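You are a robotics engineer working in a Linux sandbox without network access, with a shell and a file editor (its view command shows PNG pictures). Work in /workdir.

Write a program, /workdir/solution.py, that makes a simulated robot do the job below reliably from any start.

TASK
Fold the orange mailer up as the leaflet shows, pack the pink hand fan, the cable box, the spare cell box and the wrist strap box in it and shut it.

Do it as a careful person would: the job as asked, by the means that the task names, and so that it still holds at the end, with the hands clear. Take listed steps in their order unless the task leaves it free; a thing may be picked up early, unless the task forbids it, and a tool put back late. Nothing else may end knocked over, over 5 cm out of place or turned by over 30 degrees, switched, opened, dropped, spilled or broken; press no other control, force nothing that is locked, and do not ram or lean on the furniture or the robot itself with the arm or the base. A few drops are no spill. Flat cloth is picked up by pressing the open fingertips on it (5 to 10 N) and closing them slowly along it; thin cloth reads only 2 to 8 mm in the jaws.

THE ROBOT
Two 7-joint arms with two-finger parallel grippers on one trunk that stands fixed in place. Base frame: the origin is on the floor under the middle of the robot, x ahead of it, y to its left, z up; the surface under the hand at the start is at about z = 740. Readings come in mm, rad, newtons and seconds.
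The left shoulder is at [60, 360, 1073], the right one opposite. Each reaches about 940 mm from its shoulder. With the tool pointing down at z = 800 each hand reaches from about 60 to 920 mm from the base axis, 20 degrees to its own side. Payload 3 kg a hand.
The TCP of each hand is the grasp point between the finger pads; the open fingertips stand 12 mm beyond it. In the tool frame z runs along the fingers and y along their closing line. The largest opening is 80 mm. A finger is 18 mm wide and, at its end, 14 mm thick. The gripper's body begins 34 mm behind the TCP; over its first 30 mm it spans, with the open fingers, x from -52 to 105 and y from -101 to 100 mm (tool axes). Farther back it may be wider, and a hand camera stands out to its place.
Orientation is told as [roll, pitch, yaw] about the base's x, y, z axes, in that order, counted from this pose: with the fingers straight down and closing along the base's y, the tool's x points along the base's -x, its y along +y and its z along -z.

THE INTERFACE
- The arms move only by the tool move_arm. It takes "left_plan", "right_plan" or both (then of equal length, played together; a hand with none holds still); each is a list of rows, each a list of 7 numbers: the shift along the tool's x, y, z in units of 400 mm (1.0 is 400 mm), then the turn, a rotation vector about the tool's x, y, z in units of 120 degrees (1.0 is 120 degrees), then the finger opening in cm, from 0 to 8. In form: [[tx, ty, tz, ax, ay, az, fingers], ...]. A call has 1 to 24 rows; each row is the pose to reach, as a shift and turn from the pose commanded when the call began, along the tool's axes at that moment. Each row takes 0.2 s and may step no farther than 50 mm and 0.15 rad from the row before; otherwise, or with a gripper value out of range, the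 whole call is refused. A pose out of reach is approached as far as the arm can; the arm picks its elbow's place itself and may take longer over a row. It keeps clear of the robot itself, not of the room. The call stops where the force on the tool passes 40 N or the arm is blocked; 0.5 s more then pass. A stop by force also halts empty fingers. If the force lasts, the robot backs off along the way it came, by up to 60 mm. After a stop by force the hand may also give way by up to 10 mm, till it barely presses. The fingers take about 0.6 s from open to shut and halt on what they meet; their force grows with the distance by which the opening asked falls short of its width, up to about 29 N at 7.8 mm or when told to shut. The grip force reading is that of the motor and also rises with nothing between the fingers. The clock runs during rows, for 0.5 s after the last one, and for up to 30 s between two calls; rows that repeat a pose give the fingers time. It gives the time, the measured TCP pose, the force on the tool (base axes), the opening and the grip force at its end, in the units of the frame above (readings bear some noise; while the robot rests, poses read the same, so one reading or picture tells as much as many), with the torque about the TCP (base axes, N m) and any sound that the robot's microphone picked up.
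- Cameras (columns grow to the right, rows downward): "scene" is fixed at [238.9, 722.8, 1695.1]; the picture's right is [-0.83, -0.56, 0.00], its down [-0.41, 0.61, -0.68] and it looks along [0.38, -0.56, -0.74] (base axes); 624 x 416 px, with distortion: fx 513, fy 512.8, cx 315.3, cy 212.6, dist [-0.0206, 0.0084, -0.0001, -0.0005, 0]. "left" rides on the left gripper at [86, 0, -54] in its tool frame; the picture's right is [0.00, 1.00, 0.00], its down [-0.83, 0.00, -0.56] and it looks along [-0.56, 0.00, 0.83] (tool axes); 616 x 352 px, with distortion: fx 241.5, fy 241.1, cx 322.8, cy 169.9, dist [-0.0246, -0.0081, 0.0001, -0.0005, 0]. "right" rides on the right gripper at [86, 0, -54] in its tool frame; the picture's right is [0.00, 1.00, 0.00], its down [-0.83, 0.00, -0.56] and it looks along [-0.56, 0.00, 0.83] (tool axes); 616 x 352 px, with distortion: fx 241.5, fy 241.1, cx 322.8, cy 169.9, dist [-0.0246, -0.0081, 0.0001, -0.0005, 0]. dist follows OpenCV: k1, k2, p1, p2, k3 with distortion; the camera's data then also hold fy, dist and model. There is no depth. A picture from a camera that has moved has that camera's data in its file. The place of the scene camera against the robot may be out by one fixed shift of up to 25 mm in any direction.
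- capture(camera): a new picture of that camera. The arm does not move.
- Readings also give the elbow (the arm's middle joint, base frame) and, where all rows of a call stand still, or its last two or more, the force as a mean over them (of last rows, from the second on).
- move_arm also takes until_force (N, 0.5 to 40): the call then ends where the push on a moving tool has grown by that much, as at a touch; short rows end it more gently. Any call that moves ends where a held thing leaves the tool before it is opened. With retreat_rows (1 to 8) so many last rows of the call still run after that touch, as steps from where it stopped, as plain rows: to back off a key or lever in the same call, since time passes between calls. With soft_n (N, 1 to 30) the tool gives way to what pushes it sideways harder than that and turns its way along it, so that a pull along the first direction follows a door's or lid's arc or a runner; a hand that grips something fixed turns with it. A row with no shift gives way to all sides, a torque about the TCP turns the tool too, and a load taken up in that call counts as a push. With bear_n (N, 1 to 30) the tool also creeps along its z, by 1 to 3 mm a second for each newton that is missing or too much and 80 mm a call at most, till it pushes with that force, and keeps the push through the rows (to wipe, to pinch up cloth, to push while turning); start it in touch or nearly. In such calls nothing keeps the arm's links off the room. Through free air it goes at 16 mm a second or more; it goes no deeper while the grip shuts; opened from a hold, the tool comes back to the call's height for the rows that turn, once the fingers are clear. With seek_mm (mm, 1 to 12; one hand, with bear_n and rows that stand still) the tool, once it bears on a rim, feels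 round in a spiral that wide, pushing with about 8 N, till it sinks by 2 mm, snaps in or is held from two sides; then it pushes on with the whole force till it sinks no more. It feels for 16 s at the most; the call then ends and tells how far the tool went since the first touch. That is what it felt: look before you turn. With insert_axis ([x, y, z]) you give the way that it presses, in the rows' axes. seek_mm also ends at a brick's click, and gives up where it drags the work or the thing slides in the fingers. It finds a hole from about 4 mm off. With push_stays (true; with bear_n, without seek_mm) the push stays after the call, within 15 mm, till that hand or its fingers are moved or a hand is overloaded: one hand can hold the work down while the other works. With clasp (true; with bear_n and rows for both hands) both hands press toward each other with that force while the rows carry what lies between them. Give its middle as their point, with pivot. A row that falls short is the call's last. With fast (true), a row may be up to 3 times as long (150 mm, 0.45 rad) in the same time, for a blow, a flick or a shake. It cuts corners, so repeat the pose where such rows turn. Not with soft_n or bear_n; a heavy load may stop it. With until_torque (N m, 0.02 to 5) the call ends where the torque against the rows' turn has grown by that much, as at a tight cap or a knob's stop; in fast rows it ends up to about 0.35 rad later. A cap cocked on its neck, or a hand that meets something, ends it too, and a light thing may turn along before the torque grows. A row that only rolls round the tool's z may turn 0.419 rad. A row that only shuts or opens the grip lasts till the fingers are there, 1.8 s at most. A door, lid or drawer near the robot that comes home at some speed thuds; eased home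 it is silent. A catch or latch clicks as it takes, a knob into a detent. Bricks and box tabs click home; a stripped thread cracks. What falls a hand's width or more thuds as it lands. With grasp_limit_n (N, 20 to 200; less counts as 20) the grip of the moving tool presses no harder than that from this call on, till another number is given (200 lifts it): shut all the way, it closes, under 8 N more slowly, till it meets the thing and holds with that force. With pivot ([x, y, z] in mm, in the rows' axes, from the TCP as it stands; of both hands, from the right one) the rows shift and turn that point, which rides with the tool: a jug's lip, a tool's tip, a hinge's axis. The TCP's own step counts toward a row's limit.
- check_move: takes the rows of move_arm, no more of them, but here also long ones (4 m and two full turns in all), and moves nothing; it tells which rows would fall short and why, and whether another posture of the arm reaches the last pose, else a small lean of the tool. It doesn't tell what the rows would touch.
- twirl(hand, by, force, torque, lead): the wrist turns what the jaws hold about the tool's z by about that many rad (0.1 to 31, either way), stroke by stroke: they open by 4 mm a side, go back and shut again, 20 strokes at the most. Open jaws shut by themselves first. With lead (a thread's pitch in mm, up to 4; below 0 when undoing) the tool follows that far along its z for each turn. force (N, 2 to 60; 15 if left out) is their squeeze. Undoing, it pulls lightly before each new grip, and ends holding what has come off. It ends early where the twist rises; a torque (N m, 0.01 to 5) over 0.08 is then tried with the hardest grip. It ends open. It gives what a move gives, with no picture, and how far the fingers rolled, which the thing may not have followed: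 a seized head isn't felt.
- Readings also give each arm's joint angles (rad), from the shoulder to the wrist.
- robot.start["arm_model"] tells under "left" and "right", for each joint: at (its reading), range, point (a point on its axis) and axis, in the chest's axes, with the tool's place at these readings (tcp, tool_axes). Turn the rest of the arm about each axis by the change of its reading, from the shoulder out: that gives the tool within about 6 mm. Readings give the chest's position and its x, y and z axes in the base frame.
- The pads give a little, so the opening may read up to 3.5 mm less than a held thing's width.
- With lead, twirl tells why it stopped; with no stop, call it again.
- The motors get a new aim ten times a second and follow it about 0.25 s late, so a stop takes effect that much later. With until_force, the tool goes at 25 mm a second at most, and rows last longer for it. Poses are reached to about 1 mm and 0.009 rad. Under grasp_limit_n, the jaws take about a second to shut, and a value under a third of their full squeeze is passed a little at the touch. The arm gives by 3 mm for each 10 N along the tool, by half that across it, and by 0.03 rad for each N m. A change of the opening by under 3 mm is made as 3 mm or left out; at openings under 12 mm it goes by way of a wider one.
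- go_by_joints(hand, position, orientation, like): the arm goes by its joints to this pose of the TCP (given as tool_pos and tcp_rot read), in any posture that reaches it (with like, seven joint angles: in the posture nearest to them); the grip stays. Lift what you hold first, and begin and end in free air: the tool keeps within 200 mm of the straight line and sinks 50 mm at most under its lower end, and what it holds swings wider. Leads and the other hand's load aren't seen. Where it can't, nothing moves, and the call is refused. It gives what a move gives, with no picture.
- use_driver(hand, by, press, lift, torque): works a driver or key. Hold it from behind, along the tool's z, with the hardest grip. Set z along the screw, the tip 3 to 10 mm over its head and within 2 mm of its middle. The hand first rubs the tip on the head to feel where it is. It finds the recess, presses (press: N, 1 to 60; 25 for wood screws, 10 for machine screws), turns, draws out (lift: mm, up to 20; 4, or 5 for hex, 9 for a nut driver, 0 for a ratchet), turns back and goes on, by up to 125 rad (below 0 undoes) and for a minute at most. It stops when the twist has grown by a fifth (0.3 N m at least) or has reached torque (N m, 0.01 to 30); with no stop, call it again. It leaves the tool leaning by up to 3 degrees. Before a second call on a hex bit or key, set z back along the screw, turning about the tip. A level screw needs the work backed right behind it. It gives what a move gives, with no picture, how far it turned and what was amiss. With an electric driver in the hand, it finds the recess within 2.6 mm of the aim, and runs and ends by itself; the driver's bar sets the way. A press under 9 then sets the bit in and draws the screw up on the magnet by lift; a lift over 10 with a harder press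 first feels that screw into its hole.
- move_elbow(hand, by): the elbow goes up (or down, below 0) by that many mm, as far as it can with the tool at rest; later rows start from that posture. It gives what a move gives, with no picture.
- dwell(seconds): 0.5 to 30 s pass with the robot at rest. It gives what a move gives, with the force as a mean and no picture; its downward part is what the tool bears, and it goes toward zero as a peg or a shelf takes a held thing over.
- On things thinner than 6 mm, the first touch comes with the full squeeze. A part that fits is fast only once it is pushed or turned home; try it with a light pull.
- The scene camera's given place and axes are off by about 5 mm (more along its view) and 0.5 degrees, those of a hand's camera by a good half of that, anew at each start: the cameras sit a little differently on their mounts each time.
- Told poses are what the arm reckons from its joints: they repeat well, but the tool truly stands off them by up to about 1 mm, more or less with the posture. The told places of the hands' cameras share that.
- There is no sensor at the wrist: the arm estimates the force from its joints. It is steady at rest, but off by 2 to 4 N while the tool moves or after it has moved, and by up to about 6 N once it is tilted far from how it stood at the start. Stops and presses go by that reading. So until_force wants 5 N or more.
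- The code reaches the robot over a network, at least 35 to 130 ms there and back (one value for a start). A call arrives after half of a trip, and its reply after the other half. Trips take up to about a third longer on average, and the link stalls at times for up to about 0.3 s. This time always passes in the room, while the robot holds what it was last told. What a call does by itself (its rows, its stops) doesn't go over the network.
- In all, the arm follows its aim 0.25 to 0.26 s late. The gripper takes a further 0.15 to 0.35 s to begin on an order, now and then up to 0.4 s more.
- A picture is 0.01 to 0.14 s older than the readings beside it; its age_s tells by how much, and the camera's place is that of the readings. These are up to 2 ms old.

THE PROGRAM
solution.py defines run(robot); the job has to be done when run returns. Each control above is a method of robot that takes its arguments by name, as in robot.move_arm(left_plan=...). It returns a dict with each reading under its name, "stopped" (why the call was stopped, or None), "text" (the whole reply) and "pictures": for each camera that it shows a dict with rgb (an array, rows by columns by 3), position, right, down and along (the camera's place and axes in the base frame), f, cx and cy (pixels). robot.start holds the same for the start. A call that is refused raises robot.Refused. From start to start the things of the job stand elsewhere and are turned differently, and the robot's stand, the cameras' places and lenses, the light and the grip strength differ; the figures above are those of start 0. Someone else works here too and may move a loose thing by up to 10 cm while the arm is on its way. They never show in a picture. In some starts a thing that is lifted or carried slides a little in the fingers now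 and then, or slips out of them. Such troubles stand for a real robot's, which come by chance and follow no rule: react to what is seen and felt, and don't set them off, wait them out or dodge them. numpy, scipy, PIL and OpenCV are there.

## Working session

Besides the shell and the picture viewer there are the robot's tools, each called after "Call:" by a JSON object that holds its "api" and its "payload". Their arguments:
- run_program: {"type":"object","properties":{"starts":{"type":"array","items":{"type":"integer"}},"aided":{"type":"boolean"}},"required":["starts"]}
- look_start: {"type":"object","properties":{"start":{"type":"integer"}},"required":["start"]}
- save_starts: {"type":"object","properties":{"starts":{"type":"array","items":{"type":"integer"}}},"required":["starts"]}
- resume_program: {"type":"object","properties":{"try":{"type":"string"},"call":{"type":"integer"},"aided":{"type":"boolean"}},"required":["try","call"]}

Start 0 reads:
clock: 0.0
left_tool_pos: [406.8, 54.1, 1072.3]
left_tcp_rot: [0.0, 0.0, -0.002]
left_contact_force: [0.0, 0.0, 0.0]
left_torque: [0.0, 0.0, 0.0]
left_grip_width: 80.1
left_grasp_force: 0.0
left_joint angles: [0.553, -0.257, 0.162, 2.346, 0.047, 1.051, 0.684]
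left_elbow: [51.9, 349.1, 1399.2]
right_tool_pos: [552.9, -346.5, 1073.2]
right_tcp_rot: [0.0, 0.0, 0.0]
right_contact_force: [0.0, 0.0, 0.0]
right_torque: [0.0, 0.0, 0.0]
right_grip_width: 80.1
right_grasp_force: 0.1
right_joint angles: [0.021, -0.162, 0.005, 2.25, 0.002, 1.054, 0.026]
right_elbow: [90.1, -358.9, 1398.2]
chest position: [-0.0, -0.1, 1073.0]
chest axes: [[1.0, 0.0004, 0.0], [-0.0004, 1.0, 0.0], [0.0, 0.0, 1.0]]
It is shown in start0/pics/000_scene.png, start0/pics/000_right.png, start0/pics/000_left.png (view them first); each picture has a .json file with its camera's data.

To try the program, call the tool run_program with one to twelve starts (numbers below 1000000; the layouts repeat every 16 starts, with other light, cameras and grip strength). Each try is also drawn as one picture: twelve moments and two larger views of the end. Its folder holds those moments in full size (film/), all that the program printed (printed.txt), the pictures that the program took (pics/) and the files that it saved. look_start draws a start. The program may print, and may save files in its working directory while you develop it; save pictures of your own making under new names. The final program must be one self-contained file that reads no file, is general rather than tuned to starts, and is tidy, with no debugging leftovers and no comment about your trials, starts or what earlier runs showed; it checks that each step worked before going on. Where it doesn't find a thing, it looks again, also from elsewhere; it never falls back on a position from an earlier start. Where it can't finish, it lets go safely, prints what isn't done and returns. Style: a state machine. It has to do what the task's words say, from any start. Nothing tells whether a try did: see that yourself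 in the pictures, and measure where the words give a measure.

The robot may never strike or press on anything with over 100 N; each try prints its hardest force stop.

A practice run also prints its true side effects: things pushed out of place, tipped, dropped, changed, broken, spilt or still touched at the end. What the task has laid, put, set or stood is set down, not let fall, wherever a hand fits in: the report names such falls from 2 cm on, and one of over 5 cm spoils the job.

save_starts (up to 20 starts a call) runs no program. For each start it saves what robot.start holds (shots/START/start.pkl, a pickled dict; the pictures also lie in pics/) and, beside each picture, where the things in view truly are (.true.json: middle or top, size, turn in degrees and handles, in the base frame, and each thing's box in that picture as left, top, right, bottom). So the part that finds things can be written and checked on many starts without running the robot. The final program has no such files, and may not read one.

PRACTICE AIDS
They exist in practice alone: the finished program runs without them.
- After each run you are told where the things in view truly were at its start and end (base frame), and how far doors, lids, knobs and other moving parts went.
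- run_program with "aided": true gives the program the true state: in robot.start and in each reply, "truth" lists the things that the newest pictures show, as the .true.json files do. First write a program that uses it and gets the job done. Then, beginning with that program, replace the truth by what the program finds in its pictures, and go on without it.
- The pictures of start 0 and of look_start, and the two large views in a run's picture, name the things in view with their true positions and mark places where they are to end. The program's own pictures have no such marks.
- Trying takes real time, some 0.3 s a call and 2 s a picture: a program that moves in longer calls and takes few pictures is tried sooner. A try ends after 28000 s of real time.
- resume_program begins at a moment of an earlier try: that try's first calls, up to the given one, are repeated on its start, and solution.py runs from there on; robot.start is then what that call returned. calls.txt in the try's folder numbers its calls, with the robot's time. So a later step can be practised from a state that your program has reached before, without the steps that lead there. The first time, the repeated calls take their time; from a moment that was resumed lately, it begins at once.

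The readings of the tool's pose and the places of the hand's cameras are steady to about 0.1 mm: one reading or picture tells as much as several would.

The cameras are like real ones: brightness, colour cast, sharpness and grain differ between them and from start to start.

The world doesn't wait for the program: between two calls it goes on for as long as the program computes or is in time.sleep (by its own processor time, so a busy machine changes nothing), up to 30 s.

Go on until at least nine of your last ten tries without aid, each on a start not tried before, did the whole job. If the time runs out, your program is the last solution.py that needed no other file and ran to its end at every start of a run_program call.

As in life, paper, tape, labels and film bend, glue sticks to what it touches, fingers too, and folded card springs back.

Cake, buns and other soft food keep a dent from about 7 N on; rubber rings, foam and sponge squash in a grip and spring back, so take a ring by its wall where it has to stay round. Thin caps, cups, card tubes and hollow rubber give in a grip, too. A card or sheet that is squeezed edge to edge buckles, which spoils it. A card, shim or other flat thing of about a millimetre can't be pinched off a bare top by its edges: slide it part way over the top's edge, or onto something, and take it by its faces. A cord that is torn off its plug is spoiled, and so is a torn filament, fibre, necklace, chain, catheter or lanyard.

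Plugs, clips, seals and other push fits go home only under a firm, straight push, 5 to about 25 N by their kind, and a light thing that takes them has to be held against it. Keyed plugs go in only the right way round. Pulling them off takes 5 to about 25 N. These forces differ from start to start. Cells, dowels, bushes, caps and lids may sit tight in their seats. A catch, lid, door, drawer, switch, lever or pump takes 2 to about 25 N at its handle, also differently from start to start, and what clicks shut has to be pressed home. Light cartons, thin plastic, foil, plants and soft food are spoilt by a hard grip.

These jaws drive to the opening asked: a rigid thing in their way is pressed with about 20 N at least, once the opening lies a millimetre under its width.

```bash
cd /workdir && ls -laR . | head -50 && cat start0/pics/*.json; nproc; free -g; python3 -c "import cv2, scipy, numpy; print(cv2.__version__, scipy.__version__, numpy.__version__)"
```

```text
.:
total 16
drwxr-xr-x  4 agent agent 4096 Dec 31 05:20 .
drwxr-xr-x 22 root  root  4096 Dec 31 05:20 ..
drwxr-xr-x  2 agent agent 4096 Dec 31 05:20 pics
drwxr-xr-x  3 agent agent 4096 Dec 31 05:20 start0

./pics:
total 8
drwxr-xr-x 2 agent agent 4096 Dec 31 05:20 .
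drwxr-xr-x 4 agent agent 4096 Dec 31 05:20 ..

./start0:
total 12
drwxr-xr-x 3 agent agent 4096 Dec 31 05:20 .
drwxr-xr-x 4 agent agent 4096 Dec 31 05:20 ..
drwxr-xr-x 2 agent agent 4096 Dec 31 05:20 pics

./start0/pics:
total 1004
drwxr-xr-x 2 agent agent   4096 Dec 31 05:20 .
drwxr-xr-x 3 agent agent   4096 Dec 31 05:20 ..
-rw-r--r-- 1 agent agent    273 Jan  1  1970 000_left.json
-rw-r--r-- 1 agent agent 261059 Jan  1  1970 000_left.png
-rw-r--r-- 1 agent agent    276 Jan  1  1970 000_right.json
-rw-r--r-- 1 agent agent 349667 Jan  1  1970 000_right.png
-rw-r--r-- 1 agent agent    274 Jan  1  1970 000_scene.json
-rw-r--r-- 1 agent agent 391415 Jan  1  1970 000_scene.png
{"position": [320.1, 55.1, 1126.4], "right": [0.003, 1.0, -0.0005], "down": [0.8269, -0.0023, 0.5625], "along": [0.5625, -0.0021, -0.8269], "f": 241.5, "cx": 322.8, "cy": 169.9, "fy": 241.1, "dist": [-0.0246, -0.0081, 0.0001, -0.0005, 0], "model": "radial", "age_s": 0.105}{"position": [467.3, -346.5, 1127.5], "right": [0.0011, 1.0, -0.0009], "down": [0.8264, -0.0004, 0.5631], "along": [0.5631, -0.0014, -0.8263], "f": 241.5, "cx": 322.8, "cy": 169.9, "fy": 241.1, "dist": [-0.0246, -0.0081, 0.0001, -0.0005, 0], "model": "radial", "age_s": 0.081}{"position": [238.9, 722.8, 1695.1], "right": [-0.8268, -0.5625, 0.0], "down": [-0.415, 0.61, -0.6751], "along": [0.3797, -0.5581, -0.7378], "f": 513.0, "cx": 315.3, "cy": 212.6, "fy": 512.8, "dist": [-0.0206, 0.0084, -0.0001, -0.0005, 0], "model": "radial", "age_s": 0.091}2
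               total        used        free      shared  buff/cache   available
Mem:               3           0           3           0           0           3
Swap:              0           0           0
4.12.0 1.16.1 2.3.5
```

View /workdir/start0/pics/000_scene.png

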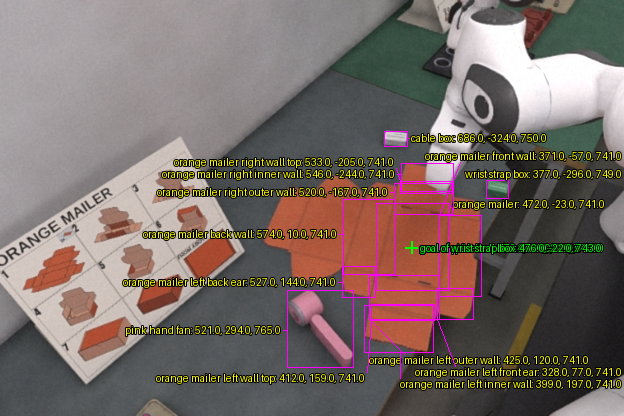

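View /workdir/start0/pics/000_right.png

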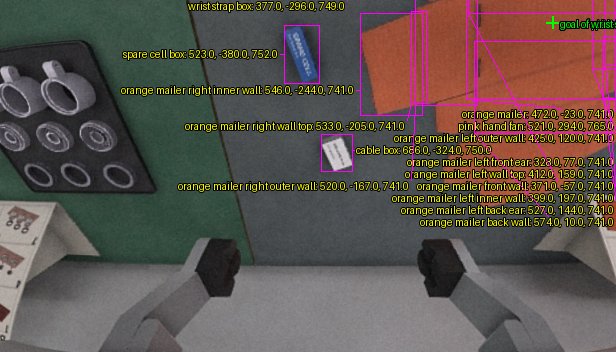

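View /workdir/start0/pics/000_left.png

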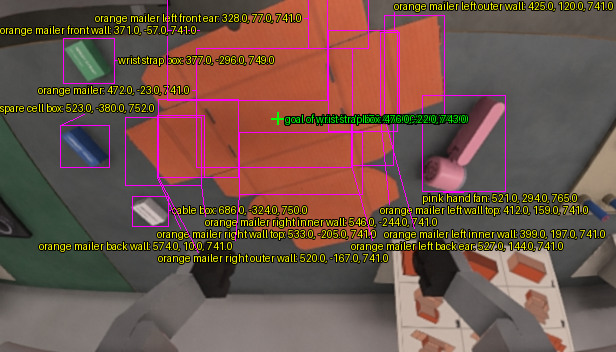

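Call:
{"api": "save_starts", "payload": {"starts": [0,1,2,3,4,5,6,7,8,9,10,11,12,13,14,15]}}

```text
shots/0: start.pkl, pics/000_scene.true.json, pics/000_right.true.json, pics/000_left.true.json
shots/1: start.pkl, pics/000_scene.true.json, pics/000_right.true.json, pics/000_left.true.json
shots/2: start.pkl, pics/000_scene.true.json, pics/000_right.true.json, pics/000_left.true.json
shots/3: start.pkl, pics/000_scene.true.json, pics/000_right.true.json, pics/000_left.true.json
shots/4: start.pkl, pics/000_scene.true.json, pics/000_right.true.json, pics/000_left.true.json
shots/5: start.pkl, pics/000_scene.true.json, pics/000_right.true.json, pics/000_left.true.json
shots/6: start.pkl, pics/000_scene.true.json, pics/000_right.true.json, pics/000_left.true.json
shots/7: start.pkl, pics/000_scene.true.json, pics/000_right.true.json, pics/000_left.true.json
shots/8: start.pkl, pics/000_scene.true.json, pics/000_right.true.json, pics/000_left.true.json
shots/9: start.pkl, pics/000_scene.true.json, pics/000_right.true.json, pics/000_left.true.json
shots/10: start.pkl, pics/000_scene.true.json, pics/000_right.true.json, pics/000_left.true.json
shots/11: start.pkl, pics/000_scene.true.json, pics/000_right.true.json, pics/000_left.true.json
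shots/12: start.pkl, pics/000_scene.true.json, pics/000_right.true.json, pics/000_left.true.json
shots/13: start.pkl, pics/000_scene.true.json, pics/000_right.true.json, pics/000_left.true.json
shots/14: start.pkl, pics/000_scene.true.json, pics/000_right.true.json, pics/000_left.true.json
shots/15: start.pkl, pics/000_scene.true.json, pics/000_right.true.json, pics/000_left.true.json
```

```bash
cd /workdir && ls shots/0/pics; for c in scene left right; do echo; echo $c; python3 -c "
import json,sys
d=json.load(open('shots/0/pics/000_$c.true.json'))
print(type(d))
if isinstance(d,dict):
    for k,v in d.items():
        if isinstance(v,list):
            for x in v: print(k,x)
        else: print(k,v)
else:
    for x in d: print(x)
"; done; python3 -c "
import pickle
d=pickle.load(open('shots/0/start.pkl','rb'))
for k,v in d.items():
    if k=='pictures':
        for c,p in v.items(): print(c,{a:(b if a!='rgb' else b.shape) for a,b in p.items()})
    else: print(k,':',v)
"
```

```text
000_left.json
000_left.png
000_left.true.json
000_right.json
000_right.png
000_right.true.json
000_scene.json
000_scene.png
000_scene.true.json

scene
<class 'dict'>
time_s 0.0
things {'name': 'orange mailer', 'centre': [472.0, -23.0, 741.0], 'size': [226.0, 138.0, 3.0], 'yaw': -72.0, 'tilt': 0, 'foot_top_z': [740.0, 743.0], 'box': [376, 203, 449, 290]}
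things {'name': 'pink hand fan', 'centre': [521.0, 294.0, 765.0], 'size': [173.0, 55.0, 56.0], 'yaw': -18.0, 'tilt': 4, 'foot_top_z': [731.0, 798.0], 'box': [287, 290, 353, 367]}
things {'name': 'orange mailer inside', 'top': [476.0, -22.0, 743.0], 'size': [182.0, 111.0], 'yaw': -72.0}
things {'name': 'cable box', 'centre': [686.0, -324.0, 750.0], 'size': [60.0, 36.0, 20.0], 'yaw': 23.0, 'tilt': 0, 'foot_top_z': [740.0, 760.0], 'box': [384, 131, 407, 146]}
things {'name': 'spare cell box', 'centre': [523.0, -380.0, 752.0], 'size': [70.0, 24.0, 24.0], 'yaw': 20.0, 'tilt': 0, 'foot_top_z': [740.0, 764.0]}
things {'name': 'wrist strap box', 'centre': [377.0, -296.0, 749.0], 'size': [50.0, 34.0, 18.0], 'yaw': 16.0, 'tilt': 0, 'foot_top_z': [740.0, 758.0], 'box': [486, 180, 508, 198]}
things {'name': 'orange mailer left outer wall', 'centre': [425.0, 120.0, 741.0], 'moves': 'turns', 'axis': [0.95, 0.32, 0.0], 'pivot': [436.0, 84.0, 741.0], 'now': 0.0, 'shut_open': [90.0, 0.0], 'box': [369, 275, 439, 319]}
things {'name': 'orange mailer left front ear', 'centre': [328.0, 77.0, 741.0], 'handles': [[323.0, 103.0, 741.0]], 'moves': 'turns', 'axis': [0.95, 0.32, 0.0], 'pivot': [336.0, 47.0, 741.0], 'now': -0.0, 'shut_open': [90.0, 0.0], 'box': [437, 288, 473, 319]}
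things {'name': 'orange mailer right inner wall', 'centre': [546.0, -244.0, 741.0], 'handles': [[555.0, -271.0, 741.0]], 'moves': 'turns', 'axis': [-0.95, -0.32, 0.0], 'pivot': [534.0, -208.0, 741.0], 'now': 0.0, 'shut_open': [90.0, 0.0], 'box': [401, 163, 453, 191]}
things {'name': 'orange mailer left wall top', 'centre': [412.0, 159.0, 741.0], 'moves': 'turns', 'axis': [0.95, 0.32, 0.0], 'pivot': [413.0, 155.0, 741.0], 'now': 0.0, 'shut_open': [90.0, 0.0], 'box': [371, 304, 434, 320]}
things {'name': 'orange mailer front wall', 'centre': [371.0, -57.0, 741.0], 'moves': 'turns', 'axis': [-0.32, 0.95, 0.0], 'pivot': [407.0, -45.0, 741.0], 'now': 0.0, 'shut_open': [90.0, 0.0], 'box': [439, 215, 481, 296]}
things {'name': 'orange mailer left inner wall', 'centre': [399.0, 197.0, 741.0], 'handles': [[390.0, 225.0, 741.0]], 'moves': 'turns', 'axis': [0.95, 0.32, 0.0], 'pivot': [411.0, 162.0, 741.0], 'now': 0.0, 'shut_open': [90.0, 0.0], 'box': [364, 305, 433, 352]}
things {'name': 'orange mailer right wall top', 'centre': [533.0, -205.0, 741.0], 'moves': 'turns', 'axis': [-0.95, -0.32, 0.0], 'pivot': [532.0, -202.0, 741.0], 'now': 0.0, 'shut_open': [90.0, 0.0], 'box': [400, 181, 452, 193]}
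things {'name': 'orange mailer left back ear', 'centre': [527.0, 144.0, 741.0], 'handles': [[516.0, 167.0, 741.0]], 'moves': 'turns', 'axis': [0.95, 0.32, 0.0], 'pivot': [539.0, 115.0, 741.0], 'now': 0.0, 'shut_open': [90.0, 0.0], 'box': [342, 266, 375, 297]}
things {'name': 'orange mailer back wall', 'centre': [574.0, 10.0, 741.0], 'moves': 'turns', 'axis': [0.32, -0.95, 0.0], 'pivot': [538.0, -1.0, 741.0], 'now': -0.0, 'shut_open': [90.0, 0.0], 'box': [343, 199, 394, 274]}
things {'name': 'orange mailer right outer wall', 'centre': [520.0, -167.0, 741.0], 'moves': 'turns', 'axis': [-0.95, -0.32, 0.0], 'pivot': [508.0, -131.0, 741.0], 'now': -0.0, 'shut_open': [90.0, 0.0], 'box': [394, 183, 453, 214]}

left
<class 'dict'>
time_s 0.0
things {'name': 'orange mailer', 'centre': [472.0, -23.0, 741.0], 'size': [226.0, 138.0, 3.0], 'yaw': -72.0, 'tilt': 0, 'foot_top_z': [740.0, 743.0], 'box': [196, 48, 352, 167]}
things {'name': 'pink hand fan', 'centre': [521.0, 294.0, 765.0], 'size': [173.0, 55.0, 56.0], 'yaw': -18.0, 'tilt': 4, 'foot_top_z': [731.0, 798.0], 'box': [422, 95, 505, 191]}
things {'name': 'orange mailer inside', 'top': [476.0, -22.0, 743.0], 'size': [182.0, 111.0], 'yaw': -72.0}
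things {'name': 'cable box', 'centre': [686.0, -324.0, 750.0], 'size': [60.0, 36.0, 20.0], 'yaw': 23.0, 'tilt': 0, 'foot_top_z': [740.0, 760.0], 'box': [132, 196, 168, 226]}
things {'name': 'spare cell box', 'centre': [523.0, -380.0, 752.0], 'size': [70.0, 24.0, 24.0], 'yaw': 20.0, 'tilt': 0, 'foot_top_z': [740.0, 764.0], 'box': [60, 125, 109, 167]}
things {'name': 'wrist strap box', 'centre': [377.0, -296.0, 749.0], 'size': [50.0, 34.0, 18.0], 'yaw': 16.0, 'tilt': 0, 'foot_top_z': [740.0, 758.0], 'box': [63, 38, 114, 83]}
things {'name': 'orange mailer left outer wall', 'centre': [425.0, 120.0, 741.0], 'moves': 'turns', 'axis': [0.95, 0.32, 0.0], 'pivot': [436.0, 84.0, 741.0], 'now': 0.0, 'shut_open': [90.0, 0.0], 'box': [328, 30, 397, 131]}
things {'name': 'orange mailer left front ear', 'centre': [328.0, 77.0, 741.0], 'handles': [[323.0, 103.0, 741.0]], 'moves': 'turns', 'axis': [0.95, 0.32, 0.0], 'pivot': [336.0, 47.0, 741.0], 'now': -0.0, 'shut_open': [90.0, 0.0], 'box': [308, -16, 368, 48]}
things {'name': 'orange mailer right inner wall', 'centre': [546.0, -244.0, 741.0], 'handles': [[555.0, -271.0, 741.0]], 'moves': 'turns', 'axis': [-0.95, -0.32, 0.0], 'pivot': [534.0, -208.0, 741.0], 'now': 0.0, 'shut_open': [90.0, 0.0], 'box': [125, 117, 201, 185]}
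things {'name': 'orange mailer left wall top', 'centre': [412.0, 159.0, 741.0], 'moves': 'turns', 'axis': [0.95, 0.32, 0.0], 'pivot': [413.0, 155.0, 741.0], 'now': 0.0, 'shut_open': [90.0, 0.0], 'box': [380, 32, 399, 118]}
things {'name': 'orange mailer front wall', 'centre': [371.0, -57.0, 741.0], 'moves': 'turns', 'axis': [-0.32, 0.95, 0.0], 'pivot': [407.0, -45.0, 741.0], 'now': 0.0, 'shut_open': [90.0, 0.0], 'box': [167, -9, 327, 100]}
things {'name': 'orange mailer left inner wall', 'centre': [399.0, 197.0, 741.0], 'handles': [[390.0, 225.0, 741.0]], 'moves': 'turns', 'axis': [0.95, 0.32, 0.0], 'pivot': [411.0, 162.0, 741.0], 'now': 0.0, 'shut_open': [90.0, 0.0], 'box': [384, 15, 444, 117]}
things {'name': 'orange mailer right wall top', 'centre': [533.0, -205.0, 741.0], 'moves': 'turns', 'axis': [-0.95, -0.32, 0.0], 'pivot': [532.0, -202.0, 741.0], 'now': 0.0, 'shut_open': [90.0, 0.0], 'box': [157, 115, 204, 177]}
things {'name': 'orange mailer left back ear', 'centre': [527.0, 144.0, 741.0], 'handles': [[516.0, 167.0, 741.0]], 'moves': 'turns', 'axis': [0.95, 0.32, 0.0], 'pivot': [539.0, 115.0, 741.0], 'now': 0.0, 'shut_open': [90.0, 0.0], 'box': [351, 123, 393, 165]}
things {'name': 'orange mailer back wall', 'centre': [574.0, 10.0, 741.0], 'moves': 'turns', 'axis': [0.32, -0.95, 0.0], 'pivot': [538.0, -1.0, 741.0], 'now': -0.0, 'shut_open': [90.0, 0.0], 'box': [239, 132, 362, 194]}
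things {'name': 'orange mailer right outer wall', 'centre': [520.0, -167.0, 741.0], 'moves': 'turns', 'axis': [-0.95, -0.32, 0.0], 'pivot': [508.0, -131.0, 741.0], 'now': -0.0, 'shut_open': [90.0, 0.0], 'box': [158, 99, 238, 177]}

right
<class 'dict'>
time_s 0.0
things {'name': 'orange mailer', 'centre': [472.0, -23.0, 741.0], 'size': [226.0, 138.0, 3.0], 'yaw': -72.0, 'tilt': 0, 'foot_top_z': [740.0, 743.0], 'box': [466, -82, 656, 99]}
things {'name': 'pink hand fan', 'centre': [521.0, 294.0, 765.0], 'size': [173.0, 55.0, 56.0], 'yaw': -18.0, 'tilt': 4, 'foot_top_z': [731.0, 798.0], 'box': [644, 17, 690, 135]}
things {'name': 'orange mailer inside', 'top': [476.0, -22.0, 743.0], 'size': [182.0, 111.0], 'yaw': -72.0}
things {'name': 'cable box', 'centre': [686.0, -324.0, 750.0], 'size': [60.0, 36.0, 20.0], 'yaw': 23.0, 'tilt': 0, 'foot_top_z': [740.0, 760.0], 'box': [321, 134, 352, 171]}
things {'name': 'spare cell box', 'centre': [523.0, -380.0, 752.0], 'size': [70.0, 24.0, 24.0], 'yaw': 20.0, 'tilt': 0, 'foot_top_z': [740.0, 764.0], 'box': [284, 25, 319, 83]}
things {'name': 'wrist strap box', 'centre': [377.0, -296.0, 749.0], 'size': [50.0, 34.0, 18.0], 'yaw': 16.0, 'tilt': 0, 'foot_top_z': [740.0, 758.0], 'box': [351, -109, 391, -49]}
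things {'name': 'orange mailer left outer wall', 'centre': [425.0, 120.0, 741.0], 'moves': 'turns', 'axis': [0.95, 0.32, 0.0], 'pivot': [436.0, 84.0, 741.0], 'now': 0.0, 'shut_open': [90.0, 0.0], 'box': [592, -75, 680, 68]}
things {'name': 'orange mailer left front ear', 'centre': [328.0, 77.0, 741.0], 'handles': [[323.0, 103.0, 741.0]], 'moves': 'turns', 'axis': [0.95, 0.32, 0.0], 'pivot': [336.0, 47.0, 741.0], 'now': -0.0, 'shut_open': [90.0, 0.0], 'box': [614, -60, 637, -23]}
things {'name': 'orange mailer right inner wall', 'centre': [546.0, -244.0, 741.0], 'handles': [[555.0, -271.0, 741.0]], 'moves': 'turns', 'axis': [-0.95, -0.32, 0.0], 'pivot': [534.0, -208.0, 741.0], 'now': 0.0, 'shut_open': [90.0, 0.0], 'box': [360, 13, 422, 115]}
things {'name': 'orange mailer left wall top', 'centre': [412.0, 159.0, 741.0], 'moves': 'turns', 'axis': [0.95, 0.32, 0.0], 'pivot': [413.0, 155.0, 741.0], 'now': 0.0, 'shut_open': [90.0, 0.0], 'box': [620, -54, 676, 54]}
things {'name': 'orange mailer front wall', 'centre': [371.0, -57.0, 741.0], 'moves': 'turns', 'axis': [-0.32, 0.95, 0.0], 'pivot': [407.0, -45.0, 741.0], 'now': 0.0, 'shut_open': [90.0, 0.0], 'box': [468, -103, 646, 13]}
things {'name': 'orange mailer left inner wall', 'centre': [399.0, 197.0, 741.0], 'handles': [[390.0, 225.0, 741.0]], 'moves': 'turns', 'axis': [0.95, 0.32, 0.0], 'pivot': [411.0, 162.0, 741.0], 'now': 0.0, 'shut_open': [90.0, 0.0], 'box': [605, -51, 669, 65]}
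things {'name': 'orange mailer right wall top', 'centre': [533.0, -205.0, 741.0], 'moves': 'turns', 'axis': [-0.95, -0.32, 0.0], 'pivot': [532.0, -202.0, 741.0], 'now': 0.0, 'shut_open': [90.0, 0.0], 'box': [411, 11, 426, 103]}
things {'name': 'orange mailer left back ear', 'centre': [527.0, 144.0, 741.0], 'handles': [[516.0, 167.0, 741.0]], 'moves': 'turns', 'axis': [0.95, 0.32, 0.0], 'pivot': [539.0, 115.0, 741.0], 'now': 0.0, 'shut_open': [90.0, 0.0], 'box': [603, 36, 655, 98]}
things {'name': 'orange mailer back wall', 'centre': [574.0, 10.0, 741.0], 'moves': 'turns', 'axis': [0.32, -0.95, 0.0], 'pivot': [538.0, -1.0, 741.0], 'now': -0.0, 'shut_open': [90.0, 0.0], 'box': [474, 41, 622, 133]}
things {'name': 'orange mailer right outer wall', 'centre': [520.0, -167.0, 741.0], 'moves': 'turns', 'axis': [-0.95, -0.32, 0.0], 'pivot': [508.0, -131.0, 741.0], 'now': -0.0, 'shut_open': [90.0, 0.0], 'box': [415, -11, 477, 105]}
stopped : None
text : clock: 0.0
left_tool_pos: [406.8, 54.1, 1072.3]
left_tcp_rot: [0.0, 0.0, -0.002]
left_contact_force: [0.0, 0.0, 0.0]
left_torque: [0.0, 0.0, 0.0]
left_grip_width: 80.1
left_grasp_force: 0.0
left_joint angles: [0.553, -0.257, 0.162, 2.346, 0.047, 1.051, 0.684]
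left_elbow: [51.9, 349.1, 1399.2]
right_tool_pos: [552.9, -346.5, 1073.2]
right_tcp_rot: [0.0, 0.0, 0.0]
right_contact_force: [0.0, 0.0, 0.0]
right_torque: [0.0, 0.0, 0.0]
right_grip_width: 80.1
right_grasp_force: 0.1
right_joint angles: [0.021, -0.162, 0.005, 2.25, 0.002, 1.054, 0.026]
right_elbow: [90.1, -358.9, 1398.2]
chest position: [-0.0, -0.1, 1073.0]
chest axes: [[1.0, 0.0004, 0.0], [-0.0004, 1.0, 0.0], [0.0, 0.0, 1.0]]
clock : 0.0
left_tool_pos : [406.8, 54.1, 1072.3]
left_tcp_rot : [0.0, 0.0, -0.002]
left_contact_force : [0.0, 0.0, 0.0]
left_torque : [0.0, 0.0, 0.0]
left_grip_width : 80.1
left_grasp_force : 0.0
left_joint angles : [0.553, -0.257, 0.162, 2.346, 0.047, 1.051, 0.684]
left_elbow : [51.9, 349.1, 1399.2]
right_tool_pos : [552.9, -346.5, 1073.2]
right_tcp_rot : [0.0, 0.0, 0.0]
right_contact_force : [0.0, 0.0, 0.0]
right_torque : [0.0, 0.0, 0.0]
right_grip_width : 80.1
right_grasp_force : 0.1
right_joint angles : [0.021, -0.162, 0.005, 2.25, 0.002, 1.054, 0.026]
right_elbow : [90.1, -358.9, 1398.2]
chest position : [-0.0, -0.1, 1073.0]
chest axes : [[1.0, 0.0004, 0.0], [-0.0004, 1.0, 0.0], [0.0, 0.0, 1.0]]
scene {'position': array([ 238.9,  722.8, 1695.1]), 'right': array([-0.8268, -0.5625,  0.    ]), 'down': array([-0.415 ,  0.61  , -0.6751]), 'along': array([ 0.3797, -0.5581, -0.7378]), 'f': 513.0, 'cx': 315.3, 'cy': 212.6, 'fy': 512.8, 'dist': array([-0.0206,  0.0084, -0.0001, -0.0005,  0.    ]), 'model': 'radial', 'age_s': 0.091, 'rgb': (416, 624, 3)}
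right {'position': array([ 467.3, -346.5, 1127.5]), 'right': array([ 1.1e-03,  1.0e+00, -9.0e-04]), 'down': array([ 8.264e-01, -4.000e-04,  5.631e-01]), 'along': array([ 0.5631, -0.0014, -0.8263]), 'f': 241.5, 'cx': 322.8, 'cy': 169.9, 'fy': 241.1, 'dist': array([-0.0246, -0.0081,  0.0001, -0.0005,  0.    ]), 'model': 'radial', 'age_s': 0.081, 'rgb': (352, 616, 3)}
left {'position': array([ 320.1,   55.1, 1126.4]), 'right': array([ 3.e-03,  1.e+00, -5.e-04]), 'down': array([ 0.8269, -0.0023,  0.5625]), 'along': array([ 0.5625, -0.0021, -0.8269]), 'f': 241.5, 'cx': 322.8, 'cy': 169.9, 'fy': 241.1, 'dist': array([-0.0246, -0.0081,  0.0001, -0.0005,  0.    ]), 'model': 'radial', 'age_s': 0.105, 'rgb': (352, 616, 3)}
arm_model : {'left': {'at': [0.55275, -0.25604, 0.16214, 2.34572, 0.04712, 1.05016, 0.68434], 'range': [[-2.86234, 2.86234], [-1.72788, 1.72788], [-2.86234, 2.86234], [0.10472, 3.03687], [-2.86234, 2.86234], [-0.57596, 3.12414], [-3.64774, 2.07694]], 'point': [[60.0, 360.0, 0.0], [60.0, 360.0, 0.0], [-8.1, 402.0, 305.7], [51.9, 349.3, 326.3], [338.9, 109.4, 206.4], [338.9, 109.4, 206.4], [406.9, 53.7, 99.3]], 'axis': [[0.0, 0.0, -1.0], [0.525, 0.8511, 0.0], [0.2155, -0.1329, -0.9674], [0.651, 0.758, 0.0409], [-0.6709, 0.5492, 0.4983], [0.6335, 0.7737, 0.0001], [0.0008, -0.0007, 1.0]], 'slides': [False, False, False, False, False, False, False], 'tcp': [406.8, 53.8, -0.7], 'tool_axes': [[-1.0, 0.0018, 0.0008], [0.0018, 1.0, 0.0007], [-0.0008, 0.0007, -1.0]]}, 'right': {'at': [0.02112, -0.16266, 0.00541, 2.25025, 0.00105, 1.054, 0.02583], 'range': [[-2.86234, 2.86234], [-1.72788, 1.72788], [-2.86234, 2.86234], [0.10472, 3.03687], [-2.86234, 2.86234], [-0.57596, 3.12414], [-3.64774, 2.07694]], 'point': [[60.0, -360.0, 0.0], [60.0, -360.0, 0.0], [8.8, -361.1, 311.8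], [90.2, -358.9, 325.2], [464.7, -349.1, 207.2], [464.7, -349.1, 207.2], [552.7, -346.8, 100.2]], 'axis': [[0.0, 0.0, 1.0], [-0.0211, 0.9998, 0.0], [-0.162, -0.0034, 0.9868], [-0.0265, 0.9996, -0.0009], [0.8691, 0.0226, -0.4941], [-0.026, 0.9997, 0.0], [0.0, 0.0, -1.0]], 'slides': [False, False, False, False, False, False, False], 'tcp': [552.7, -346.8, 0.2], 'tool_axes': [[-1.0, -0.0002, 0.0], [-0.0002, 1.0, 0.0], [0.0, 0.0, -1.0]]}}
```

```bash
cd /workdir && mkdir -p v && python3 -c "
import cv2,numpy as np
ims=[cv2.imread(f'shots/{i}/pics/000_scene.png') for i in range(16)]
for k in range(2):
    m=np.vstack([np.hstack(ims[k*8+r*3:k*8+r*3+3] if r<2 else ims[k*8+6:k*8+8]+[ims[0]*0]) for r in range(3)])
    cv2.imwrite(f'v/scenes{k}.png',m)
im=ims[0][130:390,0:250]
cv2.imwrite('v/leaf.png',cv2.resize(im,None,fx=5,fy=5,interpolation=cv2.INTER_CUBIC))
"
python3 -c "
import json
for i in range(16):
    T={}
    for c in ['scene','left','right']:
        for t in json.load(open(f'shots/{i}/pics/000_{c}.true.json'))['things']: T[t['name']]=t
    print(i, len(T))
    for n,t in T.items():
        if 'size' in t: print('   ',n,t.get('centre',t.get('top')),t['size'],t['yaw'],t.get('tilt'),t.get('foot_top_z'))
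"
```

```text
0 16
    orange mailer [472.0, -23.0, 741.0] [226.0, 138.0, 3.0] -72.0 0 [740.0, 743.0]
    pink hand fan [521.0, 294.0, 765.0] [173.0, 55.0, 56.0] -18.0 4 [731.0, 798.0]
    orange mailer inside [476.0, -22.0, 743.0] [182.0, 111.0] -72.0 None None
    cable box [686.0, -324.0, 750.0] [60.0, 36.0, 20.0] 23.0 0 [740.0, 760.0]
    spare cell box [523.0, -380.0, 752.0] [70.0, 24.0, 24.0] 20.0 0 [740.0, 764.0]
    wrist strap box [377.0, -296.0, 749.0] [50.0, 34.0, 18.0] 16.0 0 [740.0, 758.0]
1 16
    orange mailer [543.0, -7.0, 741.0] [226.0, 138.0, 3.0] -86.0 0 [740.0, 743.0]
    pink hand fan [473.0, 368.0, 765.0] [173.0, 55.0, 56.0] 31.0 4 [731.0, 798.0]
    orange mailer inside [547.0, -7.0, 743.0] [182.0, 111.0] -86.0 None None
    cable box [439.0, -328.0, 750.0] [60.0, 36.0, 20.0] -8.0 0 [740.0, 760.0]
    spare cell box [602.0, -362.0, 752.0] [70.0, 24.0, 24.0] 18.0 0 [740.0, 764.0]
    wrist strap box [810.0, -205.0, 749.0] [50.0, 34.0, 18.0] 50.0 0 [740.0, 758.0]
2 16
    orange mailer [527.0, -2.0, 741.0] [226.0, 138.0, 3.0] -83.0 0 [740.0, 743.0]
    pink hand fan [553.0, 292.0, 765.0] [173.0, 55.0, 56.0] 5.0 4 [731.0, 798.0]
    orange mailer inside [531.0, -2.0, 743.0] [182.0, 111.0] -83.0 None None
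    cable box [605.0, -384.0, 750.0] [60.0, 36.0, 20.0] 115.0 0 [740.0, 760.0]
    spare cell box [510.0, -324.0, 752.0] [70.0, 24.0, 24.0] -164.0 0 [740.0, 764.0]
    wrist strap box [711.0, -302.0, 749.0] [50.0, 34.0, 18.0] 172.0 0 [740.0, 758.0]
3 16
    orange mailer [529.0, -70.0, 741.0] [226.0, 138.0, 3.0] -80.0 0 [740.0, 743.0]
    pink hand fan [519.0, 318.0, 765.0] [173.0, 55.0, 56.0] 23.0 4 [731.0, 798.0]
    orange mailer inside [533.0, -69.0, 743.0] [182.0, 111.0] -80.0 None None
    cable box [405.0, -319.0, 750.0] [60.0, 36.0, 20.0] 150.0 0 [740.0, 760.0]
    spare cell box [495.0, -412.0, 752.0] [70.0, 24.0, 24.0] -121.0 0 [740.0, 764.0]
    wrist strap box [686.0, -330.0, 749.0] [50.0, 34.0, 18.0] -100.0 0 [740.0, 758.0]
4 16
    orange mailer [568.0, -195.0, 741.0] [226.0, 138.0, 3.0] 26.0 0 [740.0, 743.0]
    pink hand fan [511.0, 243.0, 765.0] [173.0, 55.0, 56.0] -5.0 4 [731.0, 798.0]
    orange mailer inside [566.0, -192.0, 743.0] [182.0, 111.0] 26.0 None None
    cable box [355.0, -462.0, 750.0] [60.0, 36.0, 20.0] -136.0 0 [740.0, 760.0]
    spare cell box [483.0, -420.0, 752.0] [70.0, 24.0, 24.0] 161.0 0 [740.0, 764.0]
    wrist strap box [550.0, -507.0, 749.0] [50.0, 34.0, 18.0] -84.0 0 [740.0, 758.0]
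5 16
    orange mailer [456.0, -127.0, 741.0] [226.0, 138.0, 3.0] -53.0 0 [740.0, 743.0]
    pink hand fan [479.0, 262.0, 765.0] [173.0, 55.0, 56.0] -13.0 4 [731.0, 798.0]
    orange mailer inside [460.0, -124.0, 743.0] [182.0, 111.0] -53.0 None None
    cable box [478.0, -395.0, 750.0] [60.0, 36.0, 20.0] 32.0 0 [740.0, 760.0]
    spare cell box [384.0, -424.0, 752.0] [70.0, 24.0, 24.0] 145.0 0 [740.0, 764.0]
    wrist strap box [610.0, -498.0, 749.0] [50.0, 34.0, 18.0] -165.0 0 [740.0, 758.0]
6 16
    orange mailer [535.0, -44.0, 741.0] [226.0, 138.0, 3.0] -117.0 0 [740.0, 743.0]
    pink hand fan [511.0, 290.0, 765.0] [173.0, 55.0, 56.0] -20.0 4 [731.0, 798.0]
    orange mailer inside [539.0, -46.0, 743.0] [182.0, 111.0] -117.0 None None
    cable box [484.0, -512.0, 750.0] [60.0, 36.0, 20.0] 135.0 0 [740.0, 760.0]
    spare cell box [584.0, -453.0, 752.0] [70.0, 24.0, 24.0] 48.0 0 [740.0, 764.0]
    wrist strap box [388.0, -394.0, 749.0] [50.0, 34.0, 18.0] -59.0 0 [740.0, 758.0]
7 16
    orange mailer [437.0, -15.0, 741.0] [226.0, 138.0, 3.0] -116.0 0 [740.0, 743.0]
    pink hand fan [506.0, 347.0, 765.0] [173.0, 55.0, 56.0] 24.0 4 [731.0, 798.0]
    orange mailer inside [440.0, -17.0, 743.0] [182.0, 111.0] -116.0 None None
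    cable box [532.0, -436.0, 750.0] [60.0, 36.0, 20.0] 131.0 0 [740.0, 760.0]
    spare cell box [432.0, -381.0, 752.0] [70.0, 24.0, 24.0] -42.0 0 [740.0, 764.0]
    wrist strap box [533.0, -353.0, 749.0] [50.0, 34.0, 18.0] -120.0 0 [740.0, 758.0]
8 16
    orange mailer [449.0, -10.0, 741.0] [226.0, 138.0, 3.0] -107.0 0 [740.0, 743.0]
    pink hand fan [357.0, 358.0, 765.0] [173.0, 55.0, 56.0] 38.0 4 [731.0, 798.0]
    orange mailer inside [453.0, -12.0, 743.0] [182.0, 111.0] -107.0 None None
    cable box [349.0, -369.0, 750.0] [60.0, 36.0, 20.0] -157.0 0 [740.0, 760.0]
    spare cell box [522.0, -360.0, 752.0] [70.0, 24.0, 24.0] 44.0 0 [740.0, 764.0]
    wrist strap box [585.0, -467.0, 749.0] [50.0, 34.0, 18.0] 107.0 0 [740.0, 758.0]
9 16
    orange mailer [528.0, -112.0, 741.0] [226.0, 138.0, 3.0] 47.0 0 [740.0, 743.0]
    pink hand fan [613.0, 361.0, 765.0] [173.0, 55.0, 56.0] 32.0 4 [731.0, 798.0]
    orange mailer inside [526.0, -110.0, 743.0] [182.0, 111.0] 47.0 None None
    cable box [598.0, -365.0, 750.0] [60.0, 36.0, 20.0] 81.0 0 [740.0, 760.0]
    spare cell box [684.0, -410.0, 752.0] [70.0, 24.0, 24.0] 109.0 0 [740.0, 764.0]
    wrist strap box [705.0, -336.0, 749.0] [50.0, 34.0, 18.0] -9.0 0 [740.0, 758.0]
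10 16
    orange mailer [533.0, 34.0, 741.0] [226.0, 138.0, 3.0] -73.0 0 [740.0, 743.0]
    pink hand fan [520.0, 448.0, 765.0] [173.0, 55.0, 56.0] -6.0 4 [731.0, 798.0]
    orange mailer inside [537.0, 35.0, 743.0] [182.0, 111.0] -73.0 None None
    cable box [483.0, -345.0, 750.0] [60.0, 36.0, 20.0] -144.0 0 [740.0, 760.0]
    spare cell box [638.0, -340.0, 752.0] [70.0, 24.0, 24.0] -91.0 0 [740.0, 764.0]
    wrist strap box [762.0, -208.0, 749.0] [50.0, 34.0, 18.0] 129.0 0 [740.0, 758.0]
11 16
    orange mailer [523.0, -93.0, 741.0] [226.0, 138.0, 3.0] -105.0 0 [740.0, 743.0]
    pink hand fan [519.0, 312.0, 765.0] [173.0, 55.0, 56.0] 13.0 4 [731.0, 798.0]
    orange mailer inside [527.0, -94.0, 743.0] [182.0, 111.0] -105.0 None None
    cable box [595.0, -372.0, 750.0] [60.0, 36.0, 20.0] -109.0 0 [740.0, 760.0]
    spare cell box [446.0, -511.0, 752.0] [70.0, 24.0, 24.0] -49.0 0 [740.0, 764.0]
    wrist strap box [572.0, -454.0, 749.0] [50.0, 34.0, 18.0] 133.0 0 [740.0, 758.0]
12 16
    orange mailer [598.0, 13.0, 741.0] [226.0, 138.0, 3.0] -32.0 0 [740.0, 743.0]
    pink hand fan [634.0, 424.0, 765.0] [173.0, 55.0, 56.0] 5.0 4 [731.0, 798.0]
    orange mailer inside [600.0, 17.0, 743.0] [182.0, 111.0] -32.0 None None
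    cable box [476.0, -212.0, 750.0] [60.0, 36.0, 20.0] 137.0 0 [740.0, 760.0]
    spare cell box [567.0, -235.0, 752.0] [70.0, 24.0, 24.0] 168.0 0 [740.0, 764.0]
    wrist strap box [692.0, -299.0, 749.0] [50.0, 34.0, 18.0] -134.0 0 [740.0, 758.0]
13 16
    orange mailer [695.0, -172.0, 741.0] [226.0, 138.0, 3.0] 66.0 0 [740.0, 743.0]
    pink hand fan [522.0, 263.0, 765.0] [173.0, 55.0, 56.0] -37.0 4 [731.0, 798.0]
    orange mailer inside [692.0, -170.0, 743.0] [182.0, 111.0] 66.0 None None
    cable box [438.0, -464.0, 750.0] [60.0, 36.0, 20.0] -165.0 0 [740.0, 760.0]
    spare cell box [740.0, -499.0, 752.0] [70.0, 24.0, 24.0] -100.0 0 [740.0, 764.0]
    wrist strap box [646.0, -516.0, 749.0] [50.0, 34.0, 18.0] 93.0 0 [740.0, 758.0]
14 16
    orange mailer [415.0, -29.0, 741.0] [226.0, 138.0, 3.0] -78.0 0 [740.0, 743.0]
    pink hand fan [422.0, 288.0, 765.0] [173.0, 55.0, 56.0] -11.0 4 [731.0, 798.0]
    orange mailer inside [418.0, -28.0, 743.0] [182.0, 111.0] -78.0 None None
    cable box [707.0, -285.0, 750.0] [60.0, 36.0, 20.0] -163.0 0 [740.0, 760.0]
    spare cell box [678.0, -427.0, 752.0] [70.0, 24.0, 24.0] -146.0 0 [740.0, 764.0]
    wrist strap box [438.0, -384.0, 749.0] [50.0, 34.0, 18.0] 53.0 0 [740.0, 758.0]
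15 16
    orange mailer [503.0, -149.0, 741.0] [226.0, 138.0, 3.0] -69.0 0 [740.0, 743.0]
    pink hand fan [370.0, 307.0, 765.0] [173.0, 55.0, 56.0] 25.0 4 [731.0, 798.0]
    orange mailer inside [507.0, -148.0, 743.0] [182.0, 111.0] -69.0 None None
    cable box [518.0, -533.0, 750.0] [60.0, 36.0, 20.0] 19.0 0 [740.0, 760.0]
    spare cell box [410.0, -436.0, 752.0] [70.0, 24.0, 24.0] -143.0 0 [740.0, 764.0]
    wrist strap box [590.0, -476.0, 749.0] [50.0, 34.0, 18.0] -78.0 0 [740.0, 758.0]
```

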